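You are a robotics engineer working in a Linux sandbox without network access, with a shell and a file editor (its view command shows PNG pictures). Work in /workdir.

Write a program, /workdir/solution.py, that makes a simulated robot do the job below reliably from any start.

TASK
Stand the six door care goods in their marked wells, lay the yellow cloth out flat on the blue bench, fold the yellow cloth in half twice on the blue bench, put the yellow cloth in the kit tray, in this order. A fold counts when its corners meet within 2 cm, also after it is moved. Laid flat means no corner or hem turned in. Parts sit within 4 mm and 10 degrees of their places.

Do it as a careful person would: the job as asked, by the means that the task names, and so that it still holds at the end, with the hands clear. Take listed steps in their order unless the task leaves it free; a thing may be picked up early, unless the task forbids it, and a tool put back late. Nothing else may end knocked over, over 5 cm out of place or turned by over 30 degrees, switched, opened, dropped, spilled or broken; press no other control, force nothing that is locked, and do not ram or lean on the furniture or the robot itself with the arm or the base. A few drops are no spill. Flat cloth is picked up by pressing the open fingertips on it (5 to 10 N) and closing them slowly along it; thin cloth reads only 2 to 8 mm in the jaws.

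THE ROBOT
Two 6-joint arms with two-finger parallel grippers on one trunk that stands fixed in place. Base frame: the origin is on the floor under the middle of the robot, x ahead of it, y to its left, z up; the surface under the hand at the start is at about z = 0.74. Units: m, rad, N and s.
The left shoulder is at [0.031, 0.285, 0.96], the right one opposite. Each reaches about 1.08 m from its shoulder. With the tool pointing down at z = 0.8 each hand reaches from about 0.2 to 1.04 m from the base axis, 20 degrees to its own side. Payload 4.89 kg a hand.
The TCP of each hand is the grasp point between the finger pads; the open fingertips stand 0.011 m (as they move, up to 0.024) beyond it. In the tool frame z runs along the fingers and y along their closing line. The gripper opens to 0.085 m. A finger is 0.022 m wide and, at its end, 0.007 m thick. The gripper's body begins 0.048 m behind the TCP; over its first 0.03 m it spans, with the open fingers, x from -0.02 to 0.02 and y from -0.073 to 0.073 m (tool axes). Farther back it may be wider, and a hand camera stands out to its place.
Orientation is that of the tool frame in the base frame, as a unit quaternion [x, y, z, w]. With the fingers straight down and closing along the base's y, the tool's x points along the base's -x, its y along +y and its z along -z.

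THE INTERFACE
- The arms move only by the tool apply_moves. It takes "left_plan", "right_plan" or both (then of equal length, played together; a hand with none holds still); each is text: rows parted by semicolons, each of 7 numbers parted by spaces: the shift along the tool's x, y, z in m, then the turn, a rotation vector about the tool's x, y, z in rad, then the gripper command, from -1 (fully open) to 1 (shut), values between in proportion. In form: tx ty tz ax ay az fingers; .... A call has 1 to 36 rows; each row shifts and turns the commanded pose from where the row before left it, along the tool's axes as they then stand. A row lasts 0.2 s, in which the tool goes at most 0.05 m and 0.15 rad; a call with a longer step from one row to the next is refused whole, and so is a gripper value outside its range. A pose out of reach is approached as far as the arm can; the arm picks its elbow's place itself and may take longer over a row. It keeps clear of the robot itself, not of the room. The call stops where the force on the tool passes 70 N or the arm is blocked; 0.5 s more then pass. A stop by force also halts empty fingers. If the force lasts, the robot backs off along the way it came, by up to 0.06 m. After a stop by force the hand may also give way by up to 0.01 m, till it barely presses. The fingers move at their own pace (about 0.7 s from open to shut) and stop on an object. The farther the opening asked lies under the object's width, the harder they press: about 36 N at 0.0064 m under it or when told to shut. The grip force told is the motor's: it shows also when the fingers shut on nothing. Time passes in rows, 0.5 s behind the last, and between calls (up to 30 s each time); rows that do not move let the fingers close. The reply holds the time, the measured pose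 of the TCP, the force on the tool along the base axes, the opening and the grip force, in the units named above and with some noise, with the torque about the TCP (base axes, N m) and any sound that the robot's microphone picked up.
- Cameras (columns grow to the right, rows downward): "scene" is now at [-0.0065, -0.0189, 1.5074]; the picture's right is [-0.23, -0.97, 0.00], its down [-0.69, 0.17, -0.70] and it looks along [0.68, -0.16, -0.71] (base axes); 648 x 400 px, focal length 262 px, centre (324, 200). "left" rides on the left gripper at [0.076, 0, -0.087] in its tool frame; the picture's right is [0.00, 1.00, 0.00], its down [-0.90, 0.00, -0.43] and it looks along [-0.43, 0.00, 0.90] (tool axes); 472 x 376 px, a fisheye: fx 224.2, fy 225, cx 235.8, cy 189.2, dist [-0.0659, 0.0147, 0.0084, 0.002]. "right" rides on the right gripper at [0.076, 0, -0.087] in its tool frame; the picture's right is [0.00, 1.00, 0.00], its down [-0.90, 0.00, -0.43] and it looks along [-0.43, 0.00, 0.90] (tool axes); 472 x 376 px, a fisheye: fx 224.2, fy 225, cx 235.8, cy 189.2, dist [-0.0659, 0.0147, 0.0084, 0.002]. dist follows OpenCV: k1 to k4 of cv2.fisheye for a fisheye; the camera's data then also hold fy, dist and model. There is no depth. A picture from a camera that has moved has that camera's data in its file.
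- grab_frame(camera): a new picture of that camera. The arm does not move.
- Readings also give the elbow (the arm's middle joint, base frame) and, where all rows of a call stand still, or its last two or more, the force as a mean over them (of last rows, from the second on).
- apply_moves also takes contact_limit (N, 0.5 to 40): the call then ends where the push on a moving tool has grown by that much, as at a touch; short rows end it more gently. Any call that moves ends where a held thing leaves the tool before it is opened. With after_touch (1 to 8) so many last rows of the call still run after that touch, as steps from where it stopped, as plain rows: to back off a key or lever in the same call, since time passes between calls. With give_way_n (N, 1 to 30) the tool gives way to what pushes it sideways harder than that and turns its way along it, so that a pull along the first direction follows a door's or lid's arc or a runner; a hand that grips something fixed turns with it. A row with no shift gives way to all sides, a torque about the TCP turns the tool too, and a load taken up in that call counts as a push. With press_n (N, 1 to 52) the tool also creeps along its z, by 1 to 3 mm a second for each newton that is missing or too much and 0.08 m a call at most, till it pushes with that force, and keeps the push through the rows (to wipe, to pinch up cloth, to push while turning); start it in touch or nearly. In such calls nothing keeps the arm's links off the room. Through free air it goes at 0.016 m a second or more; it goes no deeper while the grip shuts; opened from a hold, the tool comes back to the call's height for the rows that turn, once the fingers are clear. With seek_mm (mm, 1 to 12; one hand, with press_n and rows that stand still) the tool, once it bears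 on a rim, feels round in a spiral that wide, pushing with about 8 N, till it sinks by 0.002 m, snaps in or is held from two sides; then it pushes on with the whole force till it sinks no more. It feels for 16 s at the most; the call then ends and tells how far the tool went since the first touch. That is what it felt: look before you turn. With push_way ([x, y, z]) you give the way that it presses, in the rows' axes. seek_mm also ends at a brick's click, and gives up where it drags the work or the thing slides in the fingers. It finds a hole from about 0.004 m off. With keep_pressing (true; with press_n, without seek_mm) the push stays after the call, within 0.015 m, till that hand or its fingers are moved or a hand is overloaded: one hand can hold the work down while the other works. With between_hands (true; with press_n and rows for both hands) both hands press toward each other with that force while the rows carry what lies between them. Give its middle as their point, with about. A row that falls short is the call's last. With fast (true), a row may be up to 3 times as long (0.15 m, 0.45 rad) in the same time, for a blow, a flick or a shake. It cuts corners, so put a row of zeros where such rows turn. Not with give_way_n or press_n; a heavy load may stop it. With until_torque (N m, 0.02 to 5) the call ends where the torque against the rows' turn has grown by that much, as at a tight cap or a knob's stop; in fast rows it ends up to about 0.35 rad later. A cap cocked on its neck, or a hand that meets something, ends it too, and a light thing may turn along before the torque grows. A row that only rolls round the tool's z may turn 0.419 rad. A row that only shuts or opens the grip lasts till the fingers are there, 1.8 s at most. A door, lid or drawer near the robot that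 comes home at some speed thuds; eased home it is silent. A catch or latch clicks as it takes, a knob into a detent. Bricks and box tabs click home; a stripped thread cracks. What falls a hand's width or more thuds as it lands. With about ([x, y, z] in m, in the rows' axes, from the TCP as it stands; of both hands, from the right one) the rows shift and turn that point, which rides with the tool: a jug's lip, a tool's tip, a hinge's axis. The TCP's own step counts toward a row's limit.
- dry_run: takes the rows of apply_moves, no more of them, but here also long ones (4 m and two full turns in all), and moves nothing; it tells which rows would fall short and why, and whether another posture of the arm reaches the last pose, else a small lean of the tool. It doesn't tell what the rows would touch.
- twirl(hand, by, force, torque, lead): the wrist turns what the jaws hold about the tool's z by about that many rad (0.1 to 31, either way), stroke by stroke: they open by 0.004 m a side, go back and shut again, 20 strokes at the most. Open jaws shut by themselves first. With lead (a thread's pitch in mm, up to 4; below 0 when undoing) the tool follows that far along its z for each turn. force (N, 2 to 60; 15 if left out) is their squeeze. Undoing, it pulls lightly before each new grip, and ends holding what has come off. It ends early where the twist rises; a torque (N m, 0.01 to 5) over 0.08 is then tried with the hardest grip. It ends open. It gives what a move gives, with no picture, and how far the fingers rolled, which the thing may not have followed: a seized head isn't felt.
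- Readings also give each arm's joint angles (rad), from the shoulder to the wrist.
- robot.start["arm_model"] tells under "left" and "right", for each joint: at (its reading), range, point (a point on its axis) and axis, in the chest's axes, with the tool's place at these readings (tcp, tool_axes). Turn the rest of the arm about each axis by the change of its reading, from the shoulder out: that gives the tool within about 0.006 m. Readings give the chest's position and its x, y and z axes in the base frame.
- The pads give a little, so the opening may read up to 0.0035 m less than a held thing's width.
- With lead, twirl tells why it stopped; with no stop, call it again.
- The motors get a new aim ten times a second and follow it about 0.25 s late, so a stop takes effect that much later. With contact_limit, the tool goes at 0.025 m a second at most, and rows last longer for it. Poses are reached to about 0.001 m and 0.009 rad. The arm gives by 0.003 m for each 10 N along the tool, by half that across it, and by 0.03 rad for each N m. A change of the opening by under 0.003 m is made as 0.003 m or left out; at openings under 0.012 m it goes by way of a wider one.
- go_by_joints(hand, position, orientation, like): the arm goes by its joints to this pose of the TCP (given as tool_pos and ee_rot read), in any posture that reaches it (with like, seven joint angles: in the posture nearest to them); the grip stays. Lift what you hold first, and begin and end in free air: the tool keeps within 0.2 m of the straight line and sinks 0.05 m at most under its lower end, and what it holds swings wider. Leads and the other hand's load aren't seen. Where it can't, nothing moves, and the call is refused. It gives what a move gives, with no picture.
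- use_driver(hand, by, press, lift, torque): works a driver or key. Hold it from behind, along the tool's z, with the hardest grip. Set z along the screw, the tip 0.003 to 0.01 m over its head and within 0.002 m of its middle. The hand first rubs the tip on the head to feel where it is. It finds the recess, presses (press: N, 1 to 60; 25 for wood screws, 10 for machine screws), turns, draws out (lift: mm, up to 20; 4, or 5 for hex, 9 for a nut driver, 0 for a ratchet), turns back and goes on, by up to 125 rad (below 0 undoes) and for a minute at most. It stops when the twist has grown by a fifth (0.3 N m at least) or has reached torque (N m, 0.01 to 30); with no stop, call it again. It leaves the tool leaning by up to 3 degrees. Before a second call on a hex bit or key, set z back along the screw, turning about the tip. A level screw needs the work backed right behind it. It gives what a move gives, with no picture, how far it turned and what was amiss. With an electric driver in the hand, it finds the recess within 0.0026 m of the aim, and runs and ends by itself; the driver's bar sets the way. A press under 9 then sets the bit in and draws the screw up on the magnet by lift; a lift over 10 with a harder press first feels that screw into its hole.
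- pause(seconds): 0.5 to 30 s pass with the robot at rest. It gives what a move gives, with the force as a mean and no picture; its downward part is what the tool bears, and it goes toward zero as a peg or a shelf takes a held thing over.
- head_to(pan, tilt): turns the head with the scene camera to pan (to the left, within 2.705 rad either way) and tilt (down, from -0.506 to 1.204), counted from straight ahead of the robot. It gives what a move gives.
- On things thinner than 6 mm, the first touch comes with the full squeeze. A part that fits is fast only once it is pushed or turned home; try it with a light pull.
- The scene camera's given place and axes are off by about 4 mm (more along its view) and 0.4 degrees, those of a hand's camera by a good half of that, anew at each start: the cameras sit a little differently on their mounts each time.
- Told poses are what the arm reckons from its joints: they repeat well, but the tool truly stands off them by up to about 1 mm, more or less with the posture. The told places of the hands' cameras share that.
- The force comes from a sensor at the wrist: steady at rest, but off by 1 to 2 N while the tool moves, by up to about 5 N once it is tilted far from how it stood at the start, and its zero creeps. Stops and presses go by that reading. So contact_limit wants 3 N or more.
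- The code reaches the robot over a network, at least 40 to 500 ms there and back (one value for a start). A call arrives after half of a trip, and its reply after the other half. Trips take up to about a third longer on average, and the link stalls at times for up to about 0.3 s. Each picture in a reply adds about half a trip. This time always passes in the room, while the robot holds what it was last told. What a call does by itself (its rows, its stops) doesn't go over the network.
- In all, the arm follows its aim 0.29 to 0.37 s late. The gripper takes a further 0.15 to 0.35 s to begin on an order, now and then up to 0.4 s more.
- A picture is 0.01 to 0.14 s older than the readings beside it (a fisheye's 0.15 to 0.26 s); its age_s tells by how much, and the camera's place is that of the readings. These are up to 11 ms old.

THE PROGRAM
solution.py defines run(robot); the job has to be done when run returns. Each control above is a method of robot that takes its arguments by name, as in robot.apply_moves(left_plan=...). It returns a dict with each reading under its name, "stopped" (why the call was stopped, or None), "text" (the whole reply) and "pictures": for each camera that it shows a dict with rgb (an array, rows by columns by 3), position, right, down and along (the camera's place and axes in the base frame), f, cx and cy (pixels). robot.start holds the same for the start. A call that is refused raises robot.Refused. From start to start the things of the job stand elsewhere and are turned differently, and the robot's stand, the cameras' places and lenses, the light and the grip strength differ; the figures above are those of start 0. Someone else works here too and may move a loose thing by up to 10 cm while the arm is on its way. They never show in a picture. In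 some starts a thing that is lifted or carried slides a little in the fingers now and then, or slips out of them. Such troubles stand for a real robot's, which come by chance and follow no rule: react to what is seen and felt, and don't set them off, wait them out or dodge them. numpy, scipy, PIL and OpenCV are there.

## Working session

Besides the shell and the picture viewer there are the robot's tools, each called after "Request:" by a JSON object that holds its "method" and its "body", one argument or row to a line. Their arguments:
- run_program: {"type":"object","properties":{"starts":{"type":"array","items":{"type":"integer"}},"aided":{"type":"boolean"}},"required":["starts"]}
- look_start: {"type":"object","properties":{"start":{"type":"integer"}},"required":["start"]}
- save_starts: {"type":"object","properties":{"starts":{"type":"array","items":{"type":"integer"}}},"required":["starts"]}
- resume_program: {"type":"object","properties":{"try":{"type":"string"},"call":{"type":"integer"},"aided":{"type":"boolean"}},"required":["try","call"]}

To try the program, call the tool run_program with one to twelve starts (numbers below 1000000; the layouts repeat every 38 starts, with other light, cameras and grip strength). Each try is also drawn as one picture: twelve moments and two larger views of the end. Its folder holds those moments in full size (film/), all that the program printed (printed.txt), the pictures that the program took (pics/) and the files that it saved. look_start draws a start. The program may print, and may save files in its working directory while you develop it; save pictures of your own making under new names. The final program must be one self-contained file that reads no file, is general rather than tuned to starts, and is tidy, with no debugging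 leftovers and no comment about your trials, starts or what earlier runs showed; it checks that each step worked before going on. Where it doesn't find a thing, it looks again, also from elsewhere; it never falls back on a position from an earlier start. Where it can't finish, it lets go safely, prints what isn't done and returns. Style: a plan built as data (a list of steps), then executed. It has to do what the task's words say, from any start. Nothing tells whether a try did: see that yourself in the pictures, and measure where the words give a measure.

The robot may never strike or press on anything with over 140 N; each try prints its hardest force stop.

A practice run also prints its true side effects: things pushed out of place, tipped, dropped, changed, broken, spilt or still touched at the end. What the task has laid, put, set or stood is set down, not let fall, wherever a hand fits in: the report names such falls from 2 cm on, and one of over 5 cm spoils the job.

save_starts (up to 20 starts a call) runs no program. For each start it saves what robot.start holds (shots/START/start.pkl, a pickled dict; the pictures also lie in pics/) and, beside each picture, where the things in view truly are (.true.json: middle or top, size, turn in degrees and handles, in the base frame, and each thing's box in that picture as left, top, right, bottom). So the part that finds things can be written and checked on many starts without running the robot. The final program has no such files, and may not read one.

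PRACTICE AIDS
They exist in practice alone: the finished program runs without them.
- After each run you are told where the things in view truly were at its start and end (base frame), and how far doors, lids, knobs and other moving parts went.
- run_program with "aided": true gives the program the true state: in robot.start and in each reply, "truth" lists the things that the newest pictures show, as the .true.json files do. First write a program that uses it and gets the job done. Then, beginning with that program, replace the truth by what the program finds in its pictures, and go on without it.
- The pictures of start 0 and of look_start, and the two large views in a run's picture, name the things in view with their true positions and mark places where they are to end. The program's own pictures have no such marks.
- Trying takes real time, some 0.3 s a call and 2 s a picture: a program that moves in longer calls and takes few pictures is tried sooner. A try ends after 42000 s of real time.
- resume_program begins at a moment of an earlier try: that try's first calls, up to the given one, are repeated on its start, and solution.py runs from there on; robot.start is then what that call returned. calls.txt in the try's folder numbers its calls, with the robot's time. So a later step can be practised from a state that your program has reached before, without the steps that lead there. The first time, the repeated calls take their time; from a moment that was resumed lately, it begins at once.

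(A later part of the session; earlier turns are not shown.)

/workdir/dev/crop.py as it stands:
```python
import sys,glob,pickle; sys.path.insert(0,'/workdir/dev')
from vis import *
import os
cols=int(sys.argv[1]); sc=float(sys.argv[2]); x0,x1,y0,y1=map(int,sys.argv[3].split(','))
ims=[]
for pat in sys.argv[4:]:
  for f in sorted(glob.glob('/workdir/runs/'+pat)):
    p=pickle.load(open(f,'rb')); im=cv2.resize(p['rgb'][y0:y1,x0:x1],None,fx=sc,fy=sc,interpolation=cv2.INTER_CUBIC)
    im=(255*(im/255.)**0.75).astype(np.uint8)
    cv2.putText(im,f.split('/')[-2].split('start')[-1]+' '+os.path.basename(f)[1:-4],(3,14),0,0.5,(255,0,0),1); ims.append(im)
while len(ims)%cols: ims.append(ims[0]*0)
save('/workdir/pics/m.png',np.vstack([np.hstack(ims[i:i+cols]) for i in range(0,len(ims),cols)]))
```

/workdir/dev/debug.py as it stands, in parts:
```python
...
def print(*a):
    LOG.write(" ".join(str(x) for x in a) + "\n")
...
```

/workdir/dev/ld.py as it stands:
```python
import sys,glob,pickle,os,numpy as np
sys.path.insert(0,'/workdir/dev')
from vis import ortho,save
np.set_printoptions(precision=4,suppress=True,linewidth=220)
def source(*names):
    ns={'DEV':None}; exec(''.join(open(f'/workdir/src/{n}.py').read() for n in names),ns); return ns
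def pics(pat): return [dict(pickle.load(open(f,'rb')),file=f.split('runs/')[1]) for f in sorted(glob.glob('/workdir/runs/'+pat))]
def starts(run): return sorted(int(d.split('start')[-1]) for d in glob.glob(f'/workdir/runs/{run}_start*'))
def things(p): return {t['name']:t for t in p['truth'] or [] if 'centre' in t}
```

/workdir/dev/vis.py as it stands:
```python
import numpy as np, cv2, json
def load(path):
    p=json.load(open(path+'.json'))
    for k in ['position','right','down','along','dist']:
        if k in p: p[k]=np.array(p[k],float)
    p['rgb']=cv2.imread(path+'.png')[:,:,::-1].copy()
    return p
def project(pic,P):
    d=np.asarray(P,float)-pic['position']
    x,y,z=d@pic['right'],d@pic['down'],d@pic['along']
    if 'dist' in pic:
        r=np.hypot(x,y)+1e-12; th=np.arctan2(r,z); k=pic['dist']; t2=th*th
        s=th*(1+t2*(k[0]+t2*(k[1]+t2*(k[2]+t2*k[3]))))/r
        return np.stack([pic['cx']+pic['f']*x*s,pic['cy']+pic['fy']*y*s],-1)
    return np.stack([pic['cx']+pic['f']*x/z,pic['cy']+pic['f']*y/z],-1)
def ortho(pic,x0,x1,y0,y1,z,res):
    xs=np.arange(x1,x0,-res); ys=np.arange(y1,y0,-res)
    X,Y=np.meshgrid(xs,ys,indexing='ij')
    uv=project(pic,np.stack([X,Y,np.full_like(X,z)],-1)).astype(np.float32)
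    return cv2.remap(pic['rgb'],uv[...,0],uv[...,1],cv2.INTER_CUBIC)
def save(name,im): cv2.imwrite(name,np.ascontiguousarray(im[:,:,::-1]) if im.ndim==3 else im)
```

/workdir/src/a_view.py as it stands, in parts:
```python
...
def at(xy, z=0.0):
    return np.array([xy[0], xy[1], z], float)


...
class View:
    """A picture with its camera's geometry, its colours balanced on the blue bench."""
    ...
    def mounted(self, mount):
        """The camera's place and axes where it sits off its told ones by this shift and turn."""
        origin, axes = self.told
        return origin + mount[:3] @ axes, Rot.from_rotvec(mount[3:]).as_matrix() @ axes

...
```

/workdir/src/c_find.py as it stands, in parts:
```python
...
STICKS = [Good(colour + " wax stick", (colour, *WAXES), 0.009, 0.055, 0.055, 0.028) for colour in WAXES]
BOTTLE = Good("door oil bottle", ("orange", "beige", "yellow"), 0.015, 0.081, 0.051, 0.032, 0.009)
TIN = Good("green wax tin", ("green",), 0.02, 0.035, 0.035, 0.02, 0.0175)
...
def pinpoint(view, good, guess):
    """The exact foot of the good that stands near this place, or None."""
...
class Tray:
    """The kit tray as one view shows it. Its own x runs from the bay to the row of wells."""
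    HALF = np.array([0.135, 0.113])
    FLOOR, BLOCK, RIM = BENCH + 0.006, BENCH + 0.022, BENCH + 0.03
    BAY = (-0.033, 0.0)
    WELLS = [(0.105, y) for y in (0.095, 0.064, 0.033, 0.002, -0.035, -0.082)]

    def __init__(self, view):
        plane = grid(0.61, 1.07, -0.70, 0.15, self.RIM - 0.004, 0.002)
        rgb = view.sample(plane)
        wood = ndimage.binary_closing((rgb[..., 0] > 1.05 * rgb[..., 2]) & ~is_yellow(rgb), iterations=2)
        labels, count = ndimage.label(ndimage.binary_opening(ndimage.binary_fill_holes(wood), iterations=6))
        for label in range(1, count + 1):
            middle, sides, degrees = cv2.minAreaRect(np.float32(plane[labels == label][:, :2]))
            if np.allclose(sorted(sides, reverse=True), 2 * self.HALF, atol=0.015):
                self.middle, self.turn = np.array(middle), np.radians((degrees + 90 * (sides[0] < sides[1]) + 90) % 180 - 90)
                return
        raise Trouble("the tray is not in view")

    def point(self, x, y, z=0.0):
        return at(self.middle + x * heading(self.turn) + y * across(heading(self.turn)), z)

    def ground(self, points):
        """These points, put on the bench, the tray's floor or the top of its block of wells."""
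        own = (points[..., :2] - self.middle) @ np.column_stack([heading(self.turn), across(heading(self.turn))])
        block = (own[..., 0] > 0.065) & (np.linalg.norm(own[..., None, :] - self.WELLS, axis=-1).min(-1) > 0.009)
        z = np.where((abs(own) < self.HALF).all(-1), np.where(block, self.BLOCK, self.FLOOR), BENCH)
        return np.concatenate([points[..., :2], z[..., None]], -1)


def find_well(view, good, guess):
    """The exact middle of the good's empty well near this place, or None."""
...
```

View /workdir/pics/m.png

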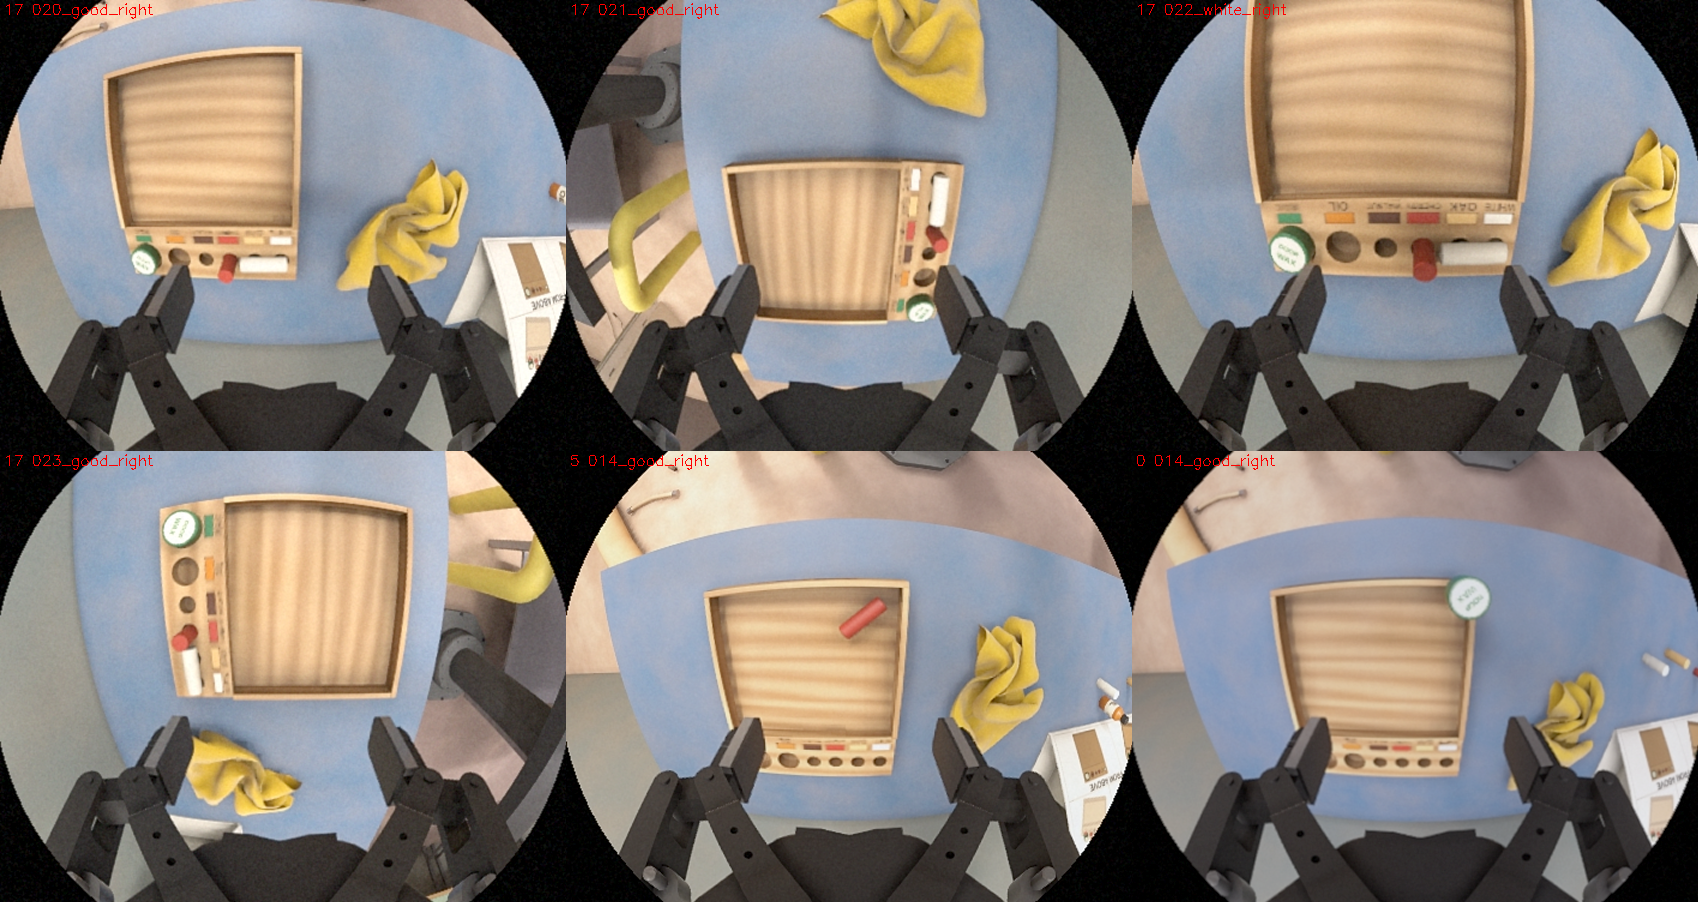

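```bash
cd /workdir; cat > dev/miss.py <<'E'
import sys,re; sys.path.insert(0,'/workdir/dev')
from ld import *
run=sys.argv[1]; W=dict(white=.095,beige=.064,red=.033,brown=.002,door=-.035,green=-.082); H=dict(door=.0405,green=.0175)
num=lambda s:np.array(re.findall(r'-?\d+\.?\d*(?:e-?\d+)?',s),float)
A=[]
for s in starts(run):
    L=open(f'/workdir/runs/{run}_start{s}/log.txt').read().split('\n'); out=[]; tray=None
    for i,l in enumerate(L):
        if l.startswith('THING') and 'kit tray' in l: tray=num(l.split('kit tray')[1])
        if l.startswith('HOVER'): name=l.split()[1]; hov=num(l.split(']')[0])
        if l.startswith('WELL ['):
            n=num(l); well,foot,true=n[:3],n[4:7],n[7:10]; true=true-[0,0,H.get(name,.0275)]
            ew=well[:2]-tray[:2]-[.105,W[name]]; ef=foot-true
            k=0
            for m in L[i+1:]:
                if m.startswith('INSERT'): k+=1; last=num(m)
                if m.startswith('=='): break
            A.append((s,list(W).index(name),*ew,*ef,k)); out.append(f"{name[:3]} w{np.round(ew*1000,1)} f{np.round(ef*1000,1)} t{n[10]:.0f} k{k}".replace('  ',' '))
    print(s,' | '.join(out))
A=np.array(A); A[:,2:7]*=1000
print('well',A[:,2:4].mean(0),'foot',A[:,4:7].mean(0),'miss',(A[:,2:4]-A[:,4:6]).mean(0),(A[:,2:4]-A[:,4:6]).std(0))
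for k,n in enumerate(W): B=A[A[:,1]==k]; print(n,len(B),'well',B[:,2:4].mean(0).round(2),'foot',B[:,4:7].mean(0).round(2),'tries',B[:,7])
E
python dev/miss.py 022
```

```text
0 
5 
15 doo w[ 0.8 -0.4] f[ 0.2 -0.4 -0.4] t0 k1 | bei w[ 0.9 -0.3] f[-0.6 0.5 -0.1] t0 k1 | whi w[ 0.9 -0.3] f[ 0.3 0.1 -0.4] t0 k1 | bro w[1. 0.6] f[ 0.2 -0.1 0.7] t0 k1 | gre w[1.1 0.6] f[-0.3 -0.4 0.3] t1 k1 | red w[0.8 0.5] f[0.1 0.3 0. ] t0 k1
17 gre w[-0.1 -1.5] f[-0.1 -0.3 -3. ] t0 k1 | red w[-0.2 -1.3] f[-0.5 -1.3 -0.3] t1 k1 | whi w[ 0.2 -0.9] f[ 0.1 -2.4 -0.7] t0 k0
18 doo w[ 1.4 -2.3] f[ 0.1 -1.7 0.3] t0 k1 | whi w[ 1.5 -2.3] f[-0.3 -2.1 -0.2] t0 k1 | gre w[ 1.6 -2.2] f[ 0.3 -1.3 -0. ] t1 k1 | bei w[ 1.7 -2.1] f[-0.2 -1.5 -0.4] t0 k3 | bro w[ 1.4 -2. ] f[ 0.4 -1.7 -0.8] t0 k1 | red w[ 1.6 -2.1] f[ 0.5 -1.6 -0.2] t0 k3
19 gre w[ 1.6 -0.2] f[-0.1 -0.1 -0.2] t1 k1 | whi w[ 1.5 -0.3] f[ 0.8 -0.2 -0.7] t0 k1 | bro w[ 1.7 -0.5] f[-0.3 -0.5 -0.2] t1 k1 | bei w[2.1 0.1] f[-0.5 -0.3 0.4] t0 k1 | red w[ 1.7 -0.2] f[ 0.6 0.3 -0.8] t1 k1 | doo w[ 1.8 -0.2] f[ 0.2 -0.7 -0.1] t0 k3
20 gre w[ 0.7 -2.7] f[ 0.6 -2.6 -0.6] t0 k1 | doo w[ 0.9 -2.7] f[ 0.6 -2.5 -0.6] t0 k1 | bei w[ 0.8 -2.3] f[ 1. -2. -0.2] t0 k1 | whi w[ 0.9 -2.6] f[ 0.8 -2.5 -0.5] t0 k1 | red w[ 1. -2.3] f[ 0.1 -2.  0. ] t0 k1 | bro w[ 0.9 -2.8] f[ 0.9 -2.1 -0.5] t0 k1
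22 whi w[ 1. -1.8] f[-0.2 -1.6 -0.1] t0 k1 | bro w[ 1.4 -1.6] f[ 0. -1.8 2.3] t0 k1 | red w[ 1.4 -1.6] f[ 0.2 -1.5 0.1] t1 k3 | gre w[ 1.2 -1.5] f[ 0.6 -2.1 -3.5] t0 k1 | doo w[ 1.3 -1.5] f[ 0.4 -3.4 0.1] t0 k1 | bei w[ 1. -0.8] f[-0.4 -1.3 0. ] t0 k1
23 bei w[ 0.7 -1.8] f[ 0.4 -1.1 0.4] t0 k1 | doo w[ 0.9 -1.4] f[ 0.2 -0.9 -0.2] t0 k1 | gre w[ 0.8 -1.4] f[ 0.2 -1.4 -0.2] t0 k1 | whi w[ 0.9 -1.6] f[ 0.3 -1.  1.5] t0 k1 | red w[ 0.7 -1.5] f[ 0.4 -1.2 -0.4] t0 k1 | bro w[ 1. -1.3] f[ 0.8 -1.1 -0.3] t1 k1
28 bei w[ 2. -2.7] f[ 0.7 -2.8 -0.3] t1 k3 | gre w[ 1.8 -2.8] f[ 0.2 -1.7 -0.5] t0 k1 | red w[ 2.2 -2.8] f[-0.3 -2.9 0. ] t0 k3 | whi w[ 2.6 -3. ] f[-0.4 -2.1 -0.1] t0 k1 | doo w[ 2.1 -3. ] f[-0.3 -3.1 0.2] t0 k1 | bro w[ 2. -3.] f[ 0.5 -2.7 -0.6] t0 k3
30 gre w[2.5 0.2] f[0.9 1. 0.3] t0 k1 | bei w[2.4 0.4] f[ 0.8 -0.2 -0.4] t0 k1 | whi w[2.1 0.5] f[ 0.7 0.3 -0.2] t1 k1 | red w[2.4 0.7] f[ 0.8 1.1 -0.8] t1 k3 | bro w[2.3 0.8] f[ 0.3 0.9 -0.7] t0 k3 | doo w[2.5 0.8] f[ 0.7 0.2 -0.6] t0 k1
33 gre w[ 0.8 -2. ] f[ 0.2 -1.5 -0.8] t0 k1 | red w[ 1.2 -1.9] f[ 0.3 -1.7 0.5] t0 k1 | doo w[ 1.2 -2. ] f[-0.1 -2.4 -0.4] t1 k1 | bei w[ 1. -1.7] f[ 0.4 -2. -0.3] t0 k5 | whi w[ 0.6 -1.6] f[ 0. -1.9 0.1] t0 k1 | bro w[ 0.8 -1.2] f[ 0. -1.7 -0.5] t0 k1
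well [ 1.3158 -1.3123] foot [ 0.2316 -1.2404 -0.2561] miss [ 1.0842 -0.0719] [0.7068 0.58  ]
white 10 well [ 1.22 -1.39] foot [ 0.21 -1.34 -0.13] tries [1. 0. 1. 1. 1. 1. 1. 1. 1. 1.]
beige 9 well [ 1.4  -1.24] foot [ 0.18 -1.19 -0.1 ] tries [1. 3. 1. 1. 1. 1. 3. 1. 5.]
red 10 well [ 1.28 -1.25] foot [ 0.22 -1.05 -0.19] tries [1. 1. 3. 1. 1. 3. 1. 3. 3. 1.]
brown 9 well [ 1.39 -1.22] foot [ 0.31 -1.2  -0.07] tries [1. 1. 1. 1. 1. 1. 3. 3. 1.]
door 9 well [ 1.43 -1.41] foot [ 0.22 -1.66 -0.19] tries [1. 1. 3. 1. 1. 1. 1. 1. 1.]
green 10 well [ 1.2  -1.35] foot [ 0.25 -1.04 -0.82] tries [1. 1. 1. 1. 1. 1. 1. 1. 1. 1.]
```

```bash
cd /workdir; cat > /tmp/t12.py <<'E'
import sys,re; sys.path.insert(0,'/workdir/dev')
from ld import *
ns=source('a_view','c_find'); ns['DEV']=1; globals().update(ns)
G={g.name.split()[0]:g for g in STICKS+[BOTTLE,TIN]}
for s in starts('022'):
    out=[];rel=[]
    for p in pics(f'022_start{s}/d*_right.pkl'):
        n=p['file'].split('_')[2]; now=p['now']
        tp=np.array(now['right_tool_pos']); R=Rot.from_quat(now['right_ee_rot']).as_matrix()
        rel.append(np.r_[R.T@(np.array(p['position'])-tp),R.T@p['along'],R.T@p['right']])
        if n in G and now['right_grip_width']<0.045 and G[n] in STICKS:
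            g=G[n]; v=View(p,p['mount']); T=things(p); true=np.array(T[g.name]['centre'])-g.height/2*Z
            f=pinpoint(v,g,at(tp,true[2])); 
            if f is not None: out.append(f"{n[:3]} seen-true{((f-true)[:2]*1000).round(1)} tool{(R.T@(f-tp)*1000).round(1)[:2]}")
            m=p['mount']
    print(s,*out)
rel=np.array(rel); print(rel.mean(0),rel.std(0))
E
python /tmp/t12.py; python dev/crop.py 4 2 136,336,40,300 '022_start28/d*_beige_right*' '022_start28/d*_green_right*'
```

```text
0
5
15 bei seen-true[-0.4 -3.7] tool[ 4.4 -0.2] whi seen-true[-1.   1.3] tool[-1.6  1.2] bro seen-true[-0.2  0.4] tool[-0.6  0.4] red seen-true[-0.5  0. ] tool[0.7 0.6]
17 red seen-true[-2.5 -4. ] tool[2.3 2. ] whi seen-true[-0.9 -0.8] tool[-2.2  1. ]
18 whi seen-true[ 0.9 -3.5] tool[ 1.8 -1.2] bei seen-true[ 0. -5.] tool[ 3.5 -0.2] bro seen-true[ 0.3 -1.3] tool[-0.2  0.2] red seen-true[-0.3 -2.2] tool[0.9 0.8]
19 whi seen-true[0.1 1. ] tool[-1.   0.7] bro seen-true[ 0.  -0.4] tool[ 0.3 -0.3] bei seen-true[-0.3 -2.7] tool[ 2.5 -0.2] red seen-true[-0.7  0.8] tool[-0.4  1.3]
20 bei seen-true[-0.5 -5.1] tool[2.7 1.5] whi seen-true[ 1.1 -1.5] tool[-0.4 -0.3] red seen-true[-1.7 -2.8] tool[1.  1.8] bro seen-true[ 0.2 -1.6] tool[-0.7  0.7]
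22 whi seen-true[ 0.5 -3.6] tool[ 1.9 -0.7] bro seen-true[-0.2 -0.5] tool[-1.6  0.2] red seen-true[ 0.5 -1. ] tool[-0.3 -0.3] bei seen-true[ 0.2 -5.4] tool[ 4.3 -0.6]
23 bei seen-true[ 0.8 -3. ] tool[ 1.9 -0.4] whi seen-true[ 0.5 -1.5] tool[ 0.6 -0.2] red seen-true[-0.2 -0.5] tool[-0.3  0.6] bro seen-true[-0.1 -1. ] tool[0.1 0.9]
28 bei seen-true[ 1.5 -5.7] tool[ 2.7 -0.9] red seen-true[ 0.9 -2.5] tool[-0.7 -1.2] whi seen-true[ 1.9 -1. ] tool[-1.2 -2.3] bro seen-true[ 0.7 -1.5] tool[-1.9 -0.2]
30 bei seen-true[ 1.  -2.5] tool[ 1.7 -0.2] whi seen-true[1.  1.2] tool[-1.2 -0.4] red seen-true[1.2 0.6] tool[-0.  -0.4] bro seen-true[0.7 0.7] tool[ 1.2 -0.4]
33 red seen-true[-0.3 -1. ] tool[-0.6  0.6] bei seen-true[-1.6 -2.4] tool[-0.3  2. ] whi seen-true[-1.  -0.2] tool[-1.5  1. ] bro seen-true[-1.1 -1.3] tool[0.  1.1]
[ 0.0762 -0.0003 -0.087  -0.4305 -0.0002  0.9026 -0.0012  1.     -0.0004] [0.0005 0.0005 0.0003 0.001  0.0009 0.0005 0.0013 0.     0.0008]
```

View /workdir/pics/m.png

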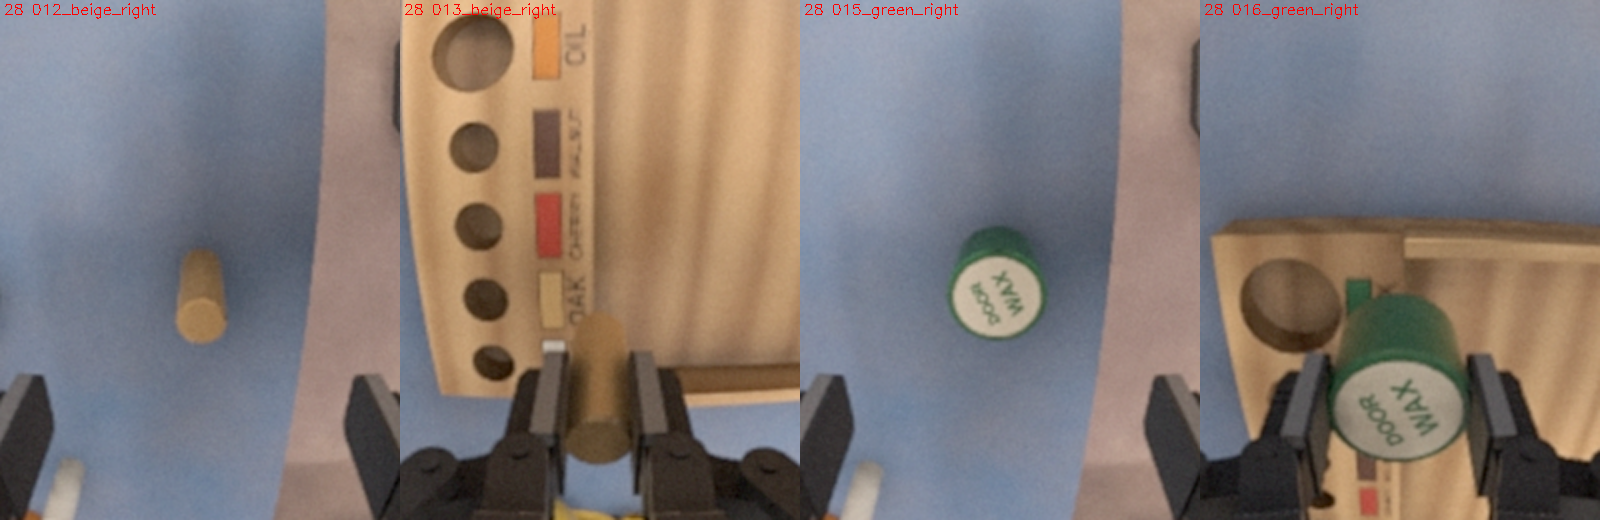

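```bash
cd /workdir; cat > /tmp/t13.py <<'E'
import sys,re; sys.path.insert(0,'/workdir/dev')
from ld import *
ns=source('a_view','c_find'); ns['DEV']=1; globals().update(ns)
G=STICKS+[BOTTLE,TIN]
for s in starts('021'):
    P=pics(f'021_start{s}/d*_cal*right*'); true=np.array(things(P[0])['kit tray']['centre'][:2]); S=[]
    for k,p in enumerate(P[:6]):
        v=View(p)
        for g,w in zip(G,Tray.WELLS):
            c=find_well(v,g,true+w)
            if c is not None: S.append((v,c,at(true+w,.762),k))
    def res(x,mode):
        o=[]
        for v,c,t,k in S:
            origin,axes=v.mounted(x[:6]); ray=v.axes@(c-v.origin)@axes
            if 't' in mode: ray=Rot.from_rotvec([x[8],x[9],0]).apply(ray)
            if 's' in mode: origin=origin+[x[6],x[7],0]
            o.append((origin+ray*(t[2]-origin[2])/ray[2]-t)[:2])
        return np.r_[np.ravel(o)/.0003,x/.02]
    out=f"{s}"
    for mode in ('','s','t','st'):
        r=optimize.least_squares(res,np.zeros(10),args=(mode,),x_scale=.001,loss='soft_l1'); out+=f" | {mode} rms{np.sqrt(np.mean(r.fun[:-10]**2))*.3:.2f} {(r.x[6:]*1000).round(1)}"
    print(out,(r.x[:6]*1000).round(1))
print(P[0]['now']['chest position'],P[0]['now']['chest axes'],P[3]['now']['chest position'],P[3]['now']['chest axes'])
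E
python /tmp/t13.py
```

```text
0 |  rms0.52 [0. 0. 0. 0.] | s rms0.21 [-0.1  0.9  0.   0. ] | t rms0.31 [-0.  -0.   2.6  0.3] | st rms0.15 [-0.8  1.6 -2.4 -2.7] [-1.6 -0.1 -0.2 -0.9 -2.4 -3.2]
5 |  rms1.02 [0. 0. 0. 0.] | s rms0.19 [-1.5  1.1  0.   0. ] | t rms0.41 [-0.   0.   3.3  5.9] | st rms0.17 [-1.6  1.7 -2.  -0.3] [ 0.1 -1.6 -3.   4.  -2.2  0.3]
15 |  rms0.50 [0. 0. 0. 0.] | s rms0.15 [-0.9  0.2  0.   0. ] | t rms0.20 [-0.  -0.   0.5  3.4] | st rms0.15 [-0.8  0.2 -0.1  0.2] [ 0.3  0.6 -0.2  3.1  1.  -0.7]
17 |  rms0.46 [0. 0. 0. 0.] | s rms0.17 [0.1 0.8 0.  0. ] | t rms0.24 [-0.   0.   2.8 -0.3] | st rms0.16 [-0.   1.1 -1.1 -0.4] [ 1.  -0.2  2.   3.6 -4.4  2.9]
18 |  rms0.79 [0. 0. 0. 0.] | s rms0.21 [-1.   2.2  0.   0. ] | t rms0.45 [0.  0.  6.3 2.7] | st rms0.20 [-1.3  2.2  0.2 -1.1] [-1.1 -0.6  1.4 -1.4 -1.5  1.9]
19 |  rms0.75 [0. 0. 0. 0.] | s rms0.17 [-1.3  0.2  0.   0. ] | t rms0.29 [ 0.  -0.   0.4  5.1] | st rms0.15 [-1.4  0.8 -2.  -0.2] [-1.  -0.1  5.1  2.8 -4.3 -1. ]
20 |  rms1.22 [0. 0. 0. 0.] | s rms0.18 [-0.8  2.2  0.   0. ] | t rms0.51 [-0.   0.   6.3  3. ] | st rms0.11 [-0.8  3.  -3.3 -0.1] [-0.1  1.2  1.6  3.7 -3.2  4.2]
22 |  rms1.44 [0. 0. 0. 0.] | s rms0.18 [-1.2  2.3  0.   0. ] | t rms0.40 [0.  0.  7.6 4.5] | st rms0.14 [-1.5  1.8  2.  -1.5] [ 1.4 -2.6  0.4  4.8 -4.2 -0.8]
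24 |  rms0.42 [0. 0. 0. 0.] | s rms0.16 [-0.3  0.7  0.   0. ] | t rms0.22 [-0.  -0.   2.1  1.2] | st rms0.15 [-0.6  0.8 -0.6 -1.2] [-1.5 -0.8  0.2  0.6 -2.9  4.3]
28 |  rms1.36 [0. 0. 0. 0.] | s rms0.19 [-1.7  2.5  0.   0. ] | t rms0.58 [-0.   0.   7.4  5.9] | st rms0.17 [-2.1  2.7 -0.7 -1.7] [-0.1 -2.8  2.5  0.7 -5.2  4. ]
30 |  rms1.29 [0. 0. 0. 0.] | s rms0.17 [-2.3  0.1  0.   0. ] | t rms0.41 [-0.   0.  -0.4  8.5] | st rms0.15 [-2.3  0.6 -2.2  0.1] [ 2.3 -1.6 -0.8  0.2  4.9 -7. ]
33 |  rms1.28 [0. 0. 0. 0.] | s rms0.18 [-0.8  2.2  0.   0. ] | t rms0.38 [-0.  -0.   7.3  3.2] | st rms0.17 [-0.9  1.9  1.1 -0.3] [ 1.2 -1.8  2.1  5.3 -6.  -2.5]
[0.0001, -0.0001, 0.96] [[1.0, 0.0, -0.0001], [0.0, 1.0, 0.0], [0.0001, 0.0, 1.0]] [-0.0001, -0.0001, 0.96] [[1.0, 0.0, 0.0], [0.0, 1.0, 0.0001], [0.0, -0.0001, 1.0]]
```

```bash
cd /workdir && ls && wc -l src/* dev/*.py
```

```text
__pycache__
build.sh
dev
pics
runs
shots
solution.py
src
start0
summ.py
    85 src/a_view.py
   110 src/b_rig.py
   176 src/c_find.py
   269 src/d_goods.py
   329 src/e_cloth.py
    44 src/f_plan.py
   104 dev/core0.py
    12 dev/crop.py
   261 dev/d_cloth_014.py
   343 dev/d_cloth_017.py
   325 dev/d_cloth_018.py
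   352 dev/d_cloth_019.py
   329 dev/d_cloth_020.py
    69 dev/debug.py
    21 dev/drag.py
    35 dev/exp1.py
    40 dev/exp10.py
    16 dev/exp11.py
    16 dev/exp12.py
    42 dev/exp13.py
    36 dev/exp14.py
    40 dev/exp15.py
    41 dev/exp16.py
    93 dev/exp17.py
    52 dev/exp2.py
   101 dev/exp3.py
    32 dev/exp4.py
    41 dev/exp5.py
    29 dev/exp6.py
    21 dev/exp7.py
    24 dev/exp8.py
    12 dev/exp9.py
    56 dev/fake.py
     1 dev/keys.py
    29 dev/kin.py
     9 dev/ld.py
    68 dev/lib1.py
    22 dev/miss.py
    18 dev/mont.py
    16 dev/rep.py
    20 dev/strip.py
    15 dev/t_col.py
     8 dev/t_edge.py
    24 dev/t_heap.py
    10 dev/t_out.py
    21 dev/vis.py
  3817 total
```

```bash
cd /workdir && cat src/a_view.py src/b_rig.py
```

```text
"""Packs the door care kit: six goods into their wells, then the cloth, spread, folded twice and laid in the tray."""
from contextlib import suppress
from dataclasses import dataclass

import cv2
import numpy as np
from scipy import ndimage, optimize
from scipy.spatial.transform import Rotation as Rot

HANDS = ("left", "right")
SIDE = {"left": 1, "right": -1}
X, Y, Z = np.eye(3)
OPEN = 0.085
BENCH = 0.74
FRONT = 0.59
BENCH_COLOUR = np.array([115.0, 135.0, 170.0])


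class Trouble(Exception):
    """A step did not do what it should."""


def unit(v):
    return np.asarray(v, float) / np.linalg.norm(v)


def at(xy, z=0.0):
    return np.array([xy[0], xy[1], z], float)


def across(v):
    """The level direction a quarter turn to the left of v."""
    return np.array([-v[1], v[0]])


def heading(angle):
    return np.array([np.cos(angle), np.sin(angle)])


class View:
    """A picture with its camera's geometry, its colours balanced on the blue bench."""

    def __init__(self, pic, mount=np.zeros(6)):
        self.rgb = np.ascontiguousarray(pic["rgb"][..., :3]).astype(np.float32)
        self.told = np.array(pic["position"], float), np.array([pic["right"], pic["down"], pic["along"]], float)
        self.origin, self.axes = self.mounted(mount)
        self.focal = np.array([pic["f"], pic.get("fy", pic["f"])], float)
        self.centre = np.array([pic["cx"], pic["cy"]], float)
        self.dist = None if pic.get("dist") is None else np.array(pic["dist"], float)
        bench = self.sample(grid(0.62, 1.06, -0.62, 0.46, BENCH, 0.005)).reshape(-1, 3)
        bench = bench[(bench[:, 2] > 1.08 * bench[:, 0]) & (bench[:, 2] > 60)]
        if len(bench) > 50:
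            usual, glare = np.median(bench, 0), np.clip((self.rgb - 225) / 30, 0, 1)
            self.rgb *= np.float32(BENCH_COLOUR / usual if usual[2] < 245 else 0.75)
            self.rgb += glare * (self.rgb.max(-1, keepdims=True) - self.rgb)

    def mounted(self, mount):
        """The camera's place and axes where it sits off its told ones by this shift and turn."""
        origin, axes = self.told
        return origin + mount[:3] @ axes, Rot.from_rotvec(mount[3:]).as_matrix() @ axes

    def pixels(self, points):
        q = (np.asarray(points, float) - self.origin) @ self.axes.T
        if self.dist is None:
            return self.centre + self.focal * q[..., :2] / np.maximum(q[..., 2:], 1e-6)
        r = np.linalg.norm(q[..., :2], axis=-1, keepdims=True) + 1e-12
        angle = np.arctan2(r, q[..., 2:])
        return self.centre + self.focal * q[..., :2] / r * angle * np.polyval([*self.dist[::-1], 1], angle ** 2)

    def shows(self, points):
        """Which points lie in the picture, clear of its round border and of the gripper."""
        u, v = np.moveaxis(self.pixels(points) - self.centre, -1, 0)
        return (v > 12 - self.centre[1]) & (np.hypot(u, v) < 215) & (v < np.where(abs(u) < 60, 110, 25))

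    def sample(self, points, image=None):
        """The picture's colours at an array of points (two or more leading axes)."""
        uv = self.pixels(points).astype(np.float32)
        flat = uv.reshape(len(uv), -1, 2)
        found = cv2.remap(self.rgb if image is None else image, flat[..., 0], flat[..., 1], cv2.INTER_LINEAR)
        return found.reshape(uv.shape[:-1] + found.shape[2:])


def grid(x0, x1, y0, y1, z, step):
    gx, gy = np.meshgrid(np.arange(x0, x1, step), np.arange(y0, y1, step), indexing="ij")
    return np.stack([gx, gy, np.full_like(gx, z)], -1)


def upright(yaw=0.0):
    """Fingers straight down; at yaw 0 they close along y and the camera is on the robot's side."""
    return Rot.from_euler("z", yaw).as_matrix() @ np.diag([-1.0, 1.0, -1.0])


def attitude(R):
    """An orientation as tilt about x and y and yaw; between two of these the wrist never passes its stop."""
    axis = np.cross(-Z, R[:, 2])
    tilt = axis / np.sinc(np.arctan2(np.linalg.norm(axis), -R[2, 2]) / np.pi)
    camera = Rot.from_rotvec(-tilt).apply(R[:, 0])
    return np.array([*tilt[:2], np.arctan2(-camera[1], -camera[0])])


def orientation(tilt_x, tilt_y, yaw):
    return Rot.from_rotvec([tilt_x, tilt_y, 0]).as_matrix() @ upright(yaw)


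def tip_reach(gap):
    """How far the fingertips stand beyond the TCP at this opening."""
    return 0.011 + 0.013 * (1 - (gap / OPEN) ** 2.2)


def spare_reach(hand, p, R):
    """How much farther the arm could stretch in this pose."""
    wrist = np.asarray(p, float) - 0.242 * R[:, 2] - [0.06, 0.42 * SIDE[hand], 0.96]
    pan = np.arctan2(wrist[1], wrist[0]) + SIDE[hand] * np.arcsin(min(1.0, 0.134 / np.hypot(*wrist[:2])))
    normal = at(across(heading(pan)))
    wrist = wrist - 0.1 * unit(np.cross(R[:, 2], normal))
    return 0.8165 - np.linalg.norm(wrist - normal * (wrist @ normal))


class Rig:
    """Moves the hands through poses given in the base frame."""

    def __init__(self, robot):
        self.robot = robot
        self.now = robot.start
        self.aim = {h: self.pose(h) for h in HANDS}
        self.gap = {h: OPEN for h in HANDS}
        self.mount = {h: np.zeros(6) for h in HANDS}

    def pose(self, hand):
        return np.array(self.now[hand + "_tool_pos"], float), Rot.from_quat(self.now[hand + "_ee_rot"]).as_matrix()

    def width(self, hand):
        return self.now[hand + "_grip_width"]

    def look(self, camera):
        self.robot.pause(seconds=0.5)
        return View(self.robot.grab_frame(camera=camera)["pictures"][camera], self.mount[camera])

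    def move(self, ways, speed=0.22, rows=1, **options):
        """ways: for each hand its stations (position, orientation, opening); None keeps a value."""
        last = {h: (*self.aim[h], self.gap[h]) for h in ways}
        tracks = {h: [] for h in ways}
        for leg in zip(*ways.values()):
            goals = {h: [old if new is None else new for old, new in zip(last[h], (*station, None, None, None))]
                     for h, station in zip(ways, leg)}
            turns = {h: attitude(goals[h][1]) - attitude(last[h][1]) for h in ways}
            count = int(np.ceil(max([rows] + [(np.hypot(*turn[:2]) + abs(turn[2])) / 0.145 for turn in turns.values()]
                                    + [np.linalg.norm(goals[h][0] - last[h][0]) / (0.2 * speed) for h in ways]) - 1e-6))
            for h in ways:
                (p0, R0, g0), (p1, R1, g1) = last[h], goals[h]
                tracks[h] += [(p0 + (p1 - p0) * s, orientation(*attitude(R0) + turns[h] * s), g0 + (g1 - g0) * s)
                              for s in np.arange(1, count + 1) / count]
                last[h] = (np.array(p1, float), R1, g1)
        total = len(next(iter(tracks.values())))
        for first in range(0, total, 35):
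            part = {h: track[first:first + 35] for h, track in tracks.items()}
            if not self.play({h: track + track[-1:] * (not options) for h, track in part.items()}, options):
                return False
        return True

    def play(self, tracks, options):
        """Runs one call. False where it ended at a touch that was asked for; any other stop is trouble."""
        plans = {}
        for h, track in tracks.items():
            (p0, R0), rows = self.aim[h], []
            for p, R, gap in track:
                row = [*(R0.T @ (p - p0)), *Rot.from_matrix(R0.T @ R).as_rotvec(), np.clip(1 - 2 * gap / OPEN, -1, 1)]
                rows.append(" ".join(f"{v:.6f}" for v in row))
                p0, R0 = p, R
            plans[h + "_plan"] = ";".join(rows)
        try:
            self.now = self.robot.apply_moves(**plans, **options)
        except self.robot.Refused as refusal:
            raise Trouble(f"a move was refused: {refusal}")
        for h, track in tracks.items():
            self.aim[h], self.gap[h] = self.pose(h), track[-1][2]
        stopped, off = self.now["stopped"], max(np.linalg.norm(self.aim[h][0] - tracks[h][-1][0]) for h in tracks)
        if stopped and "contact_limit" in options:
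            return False
        if stopped or (off > 0.015 and "press_n" not in options):
            raise Trouble(stopped or "a hand fell short of its aim")
        return True

    def hold_still(self, hands, rows, gap=None, **options):
        self.move({h: [(None, None, gap)] for h in hands}, rows=rows, **options)

    def rise(self, hand, z):
        if self.aim[hand][0][2] < z - 0.005:
            self.move({hand: [(at(self.aim[hand][0], z),)]})

    def set_gap(self, hands, gap):
        try:
            self.move({h: [(None, None, gap), ()] for h in hands})
        except Trouble:
            self.move({h: [(None, None, gap), ()] for h in hands})
```

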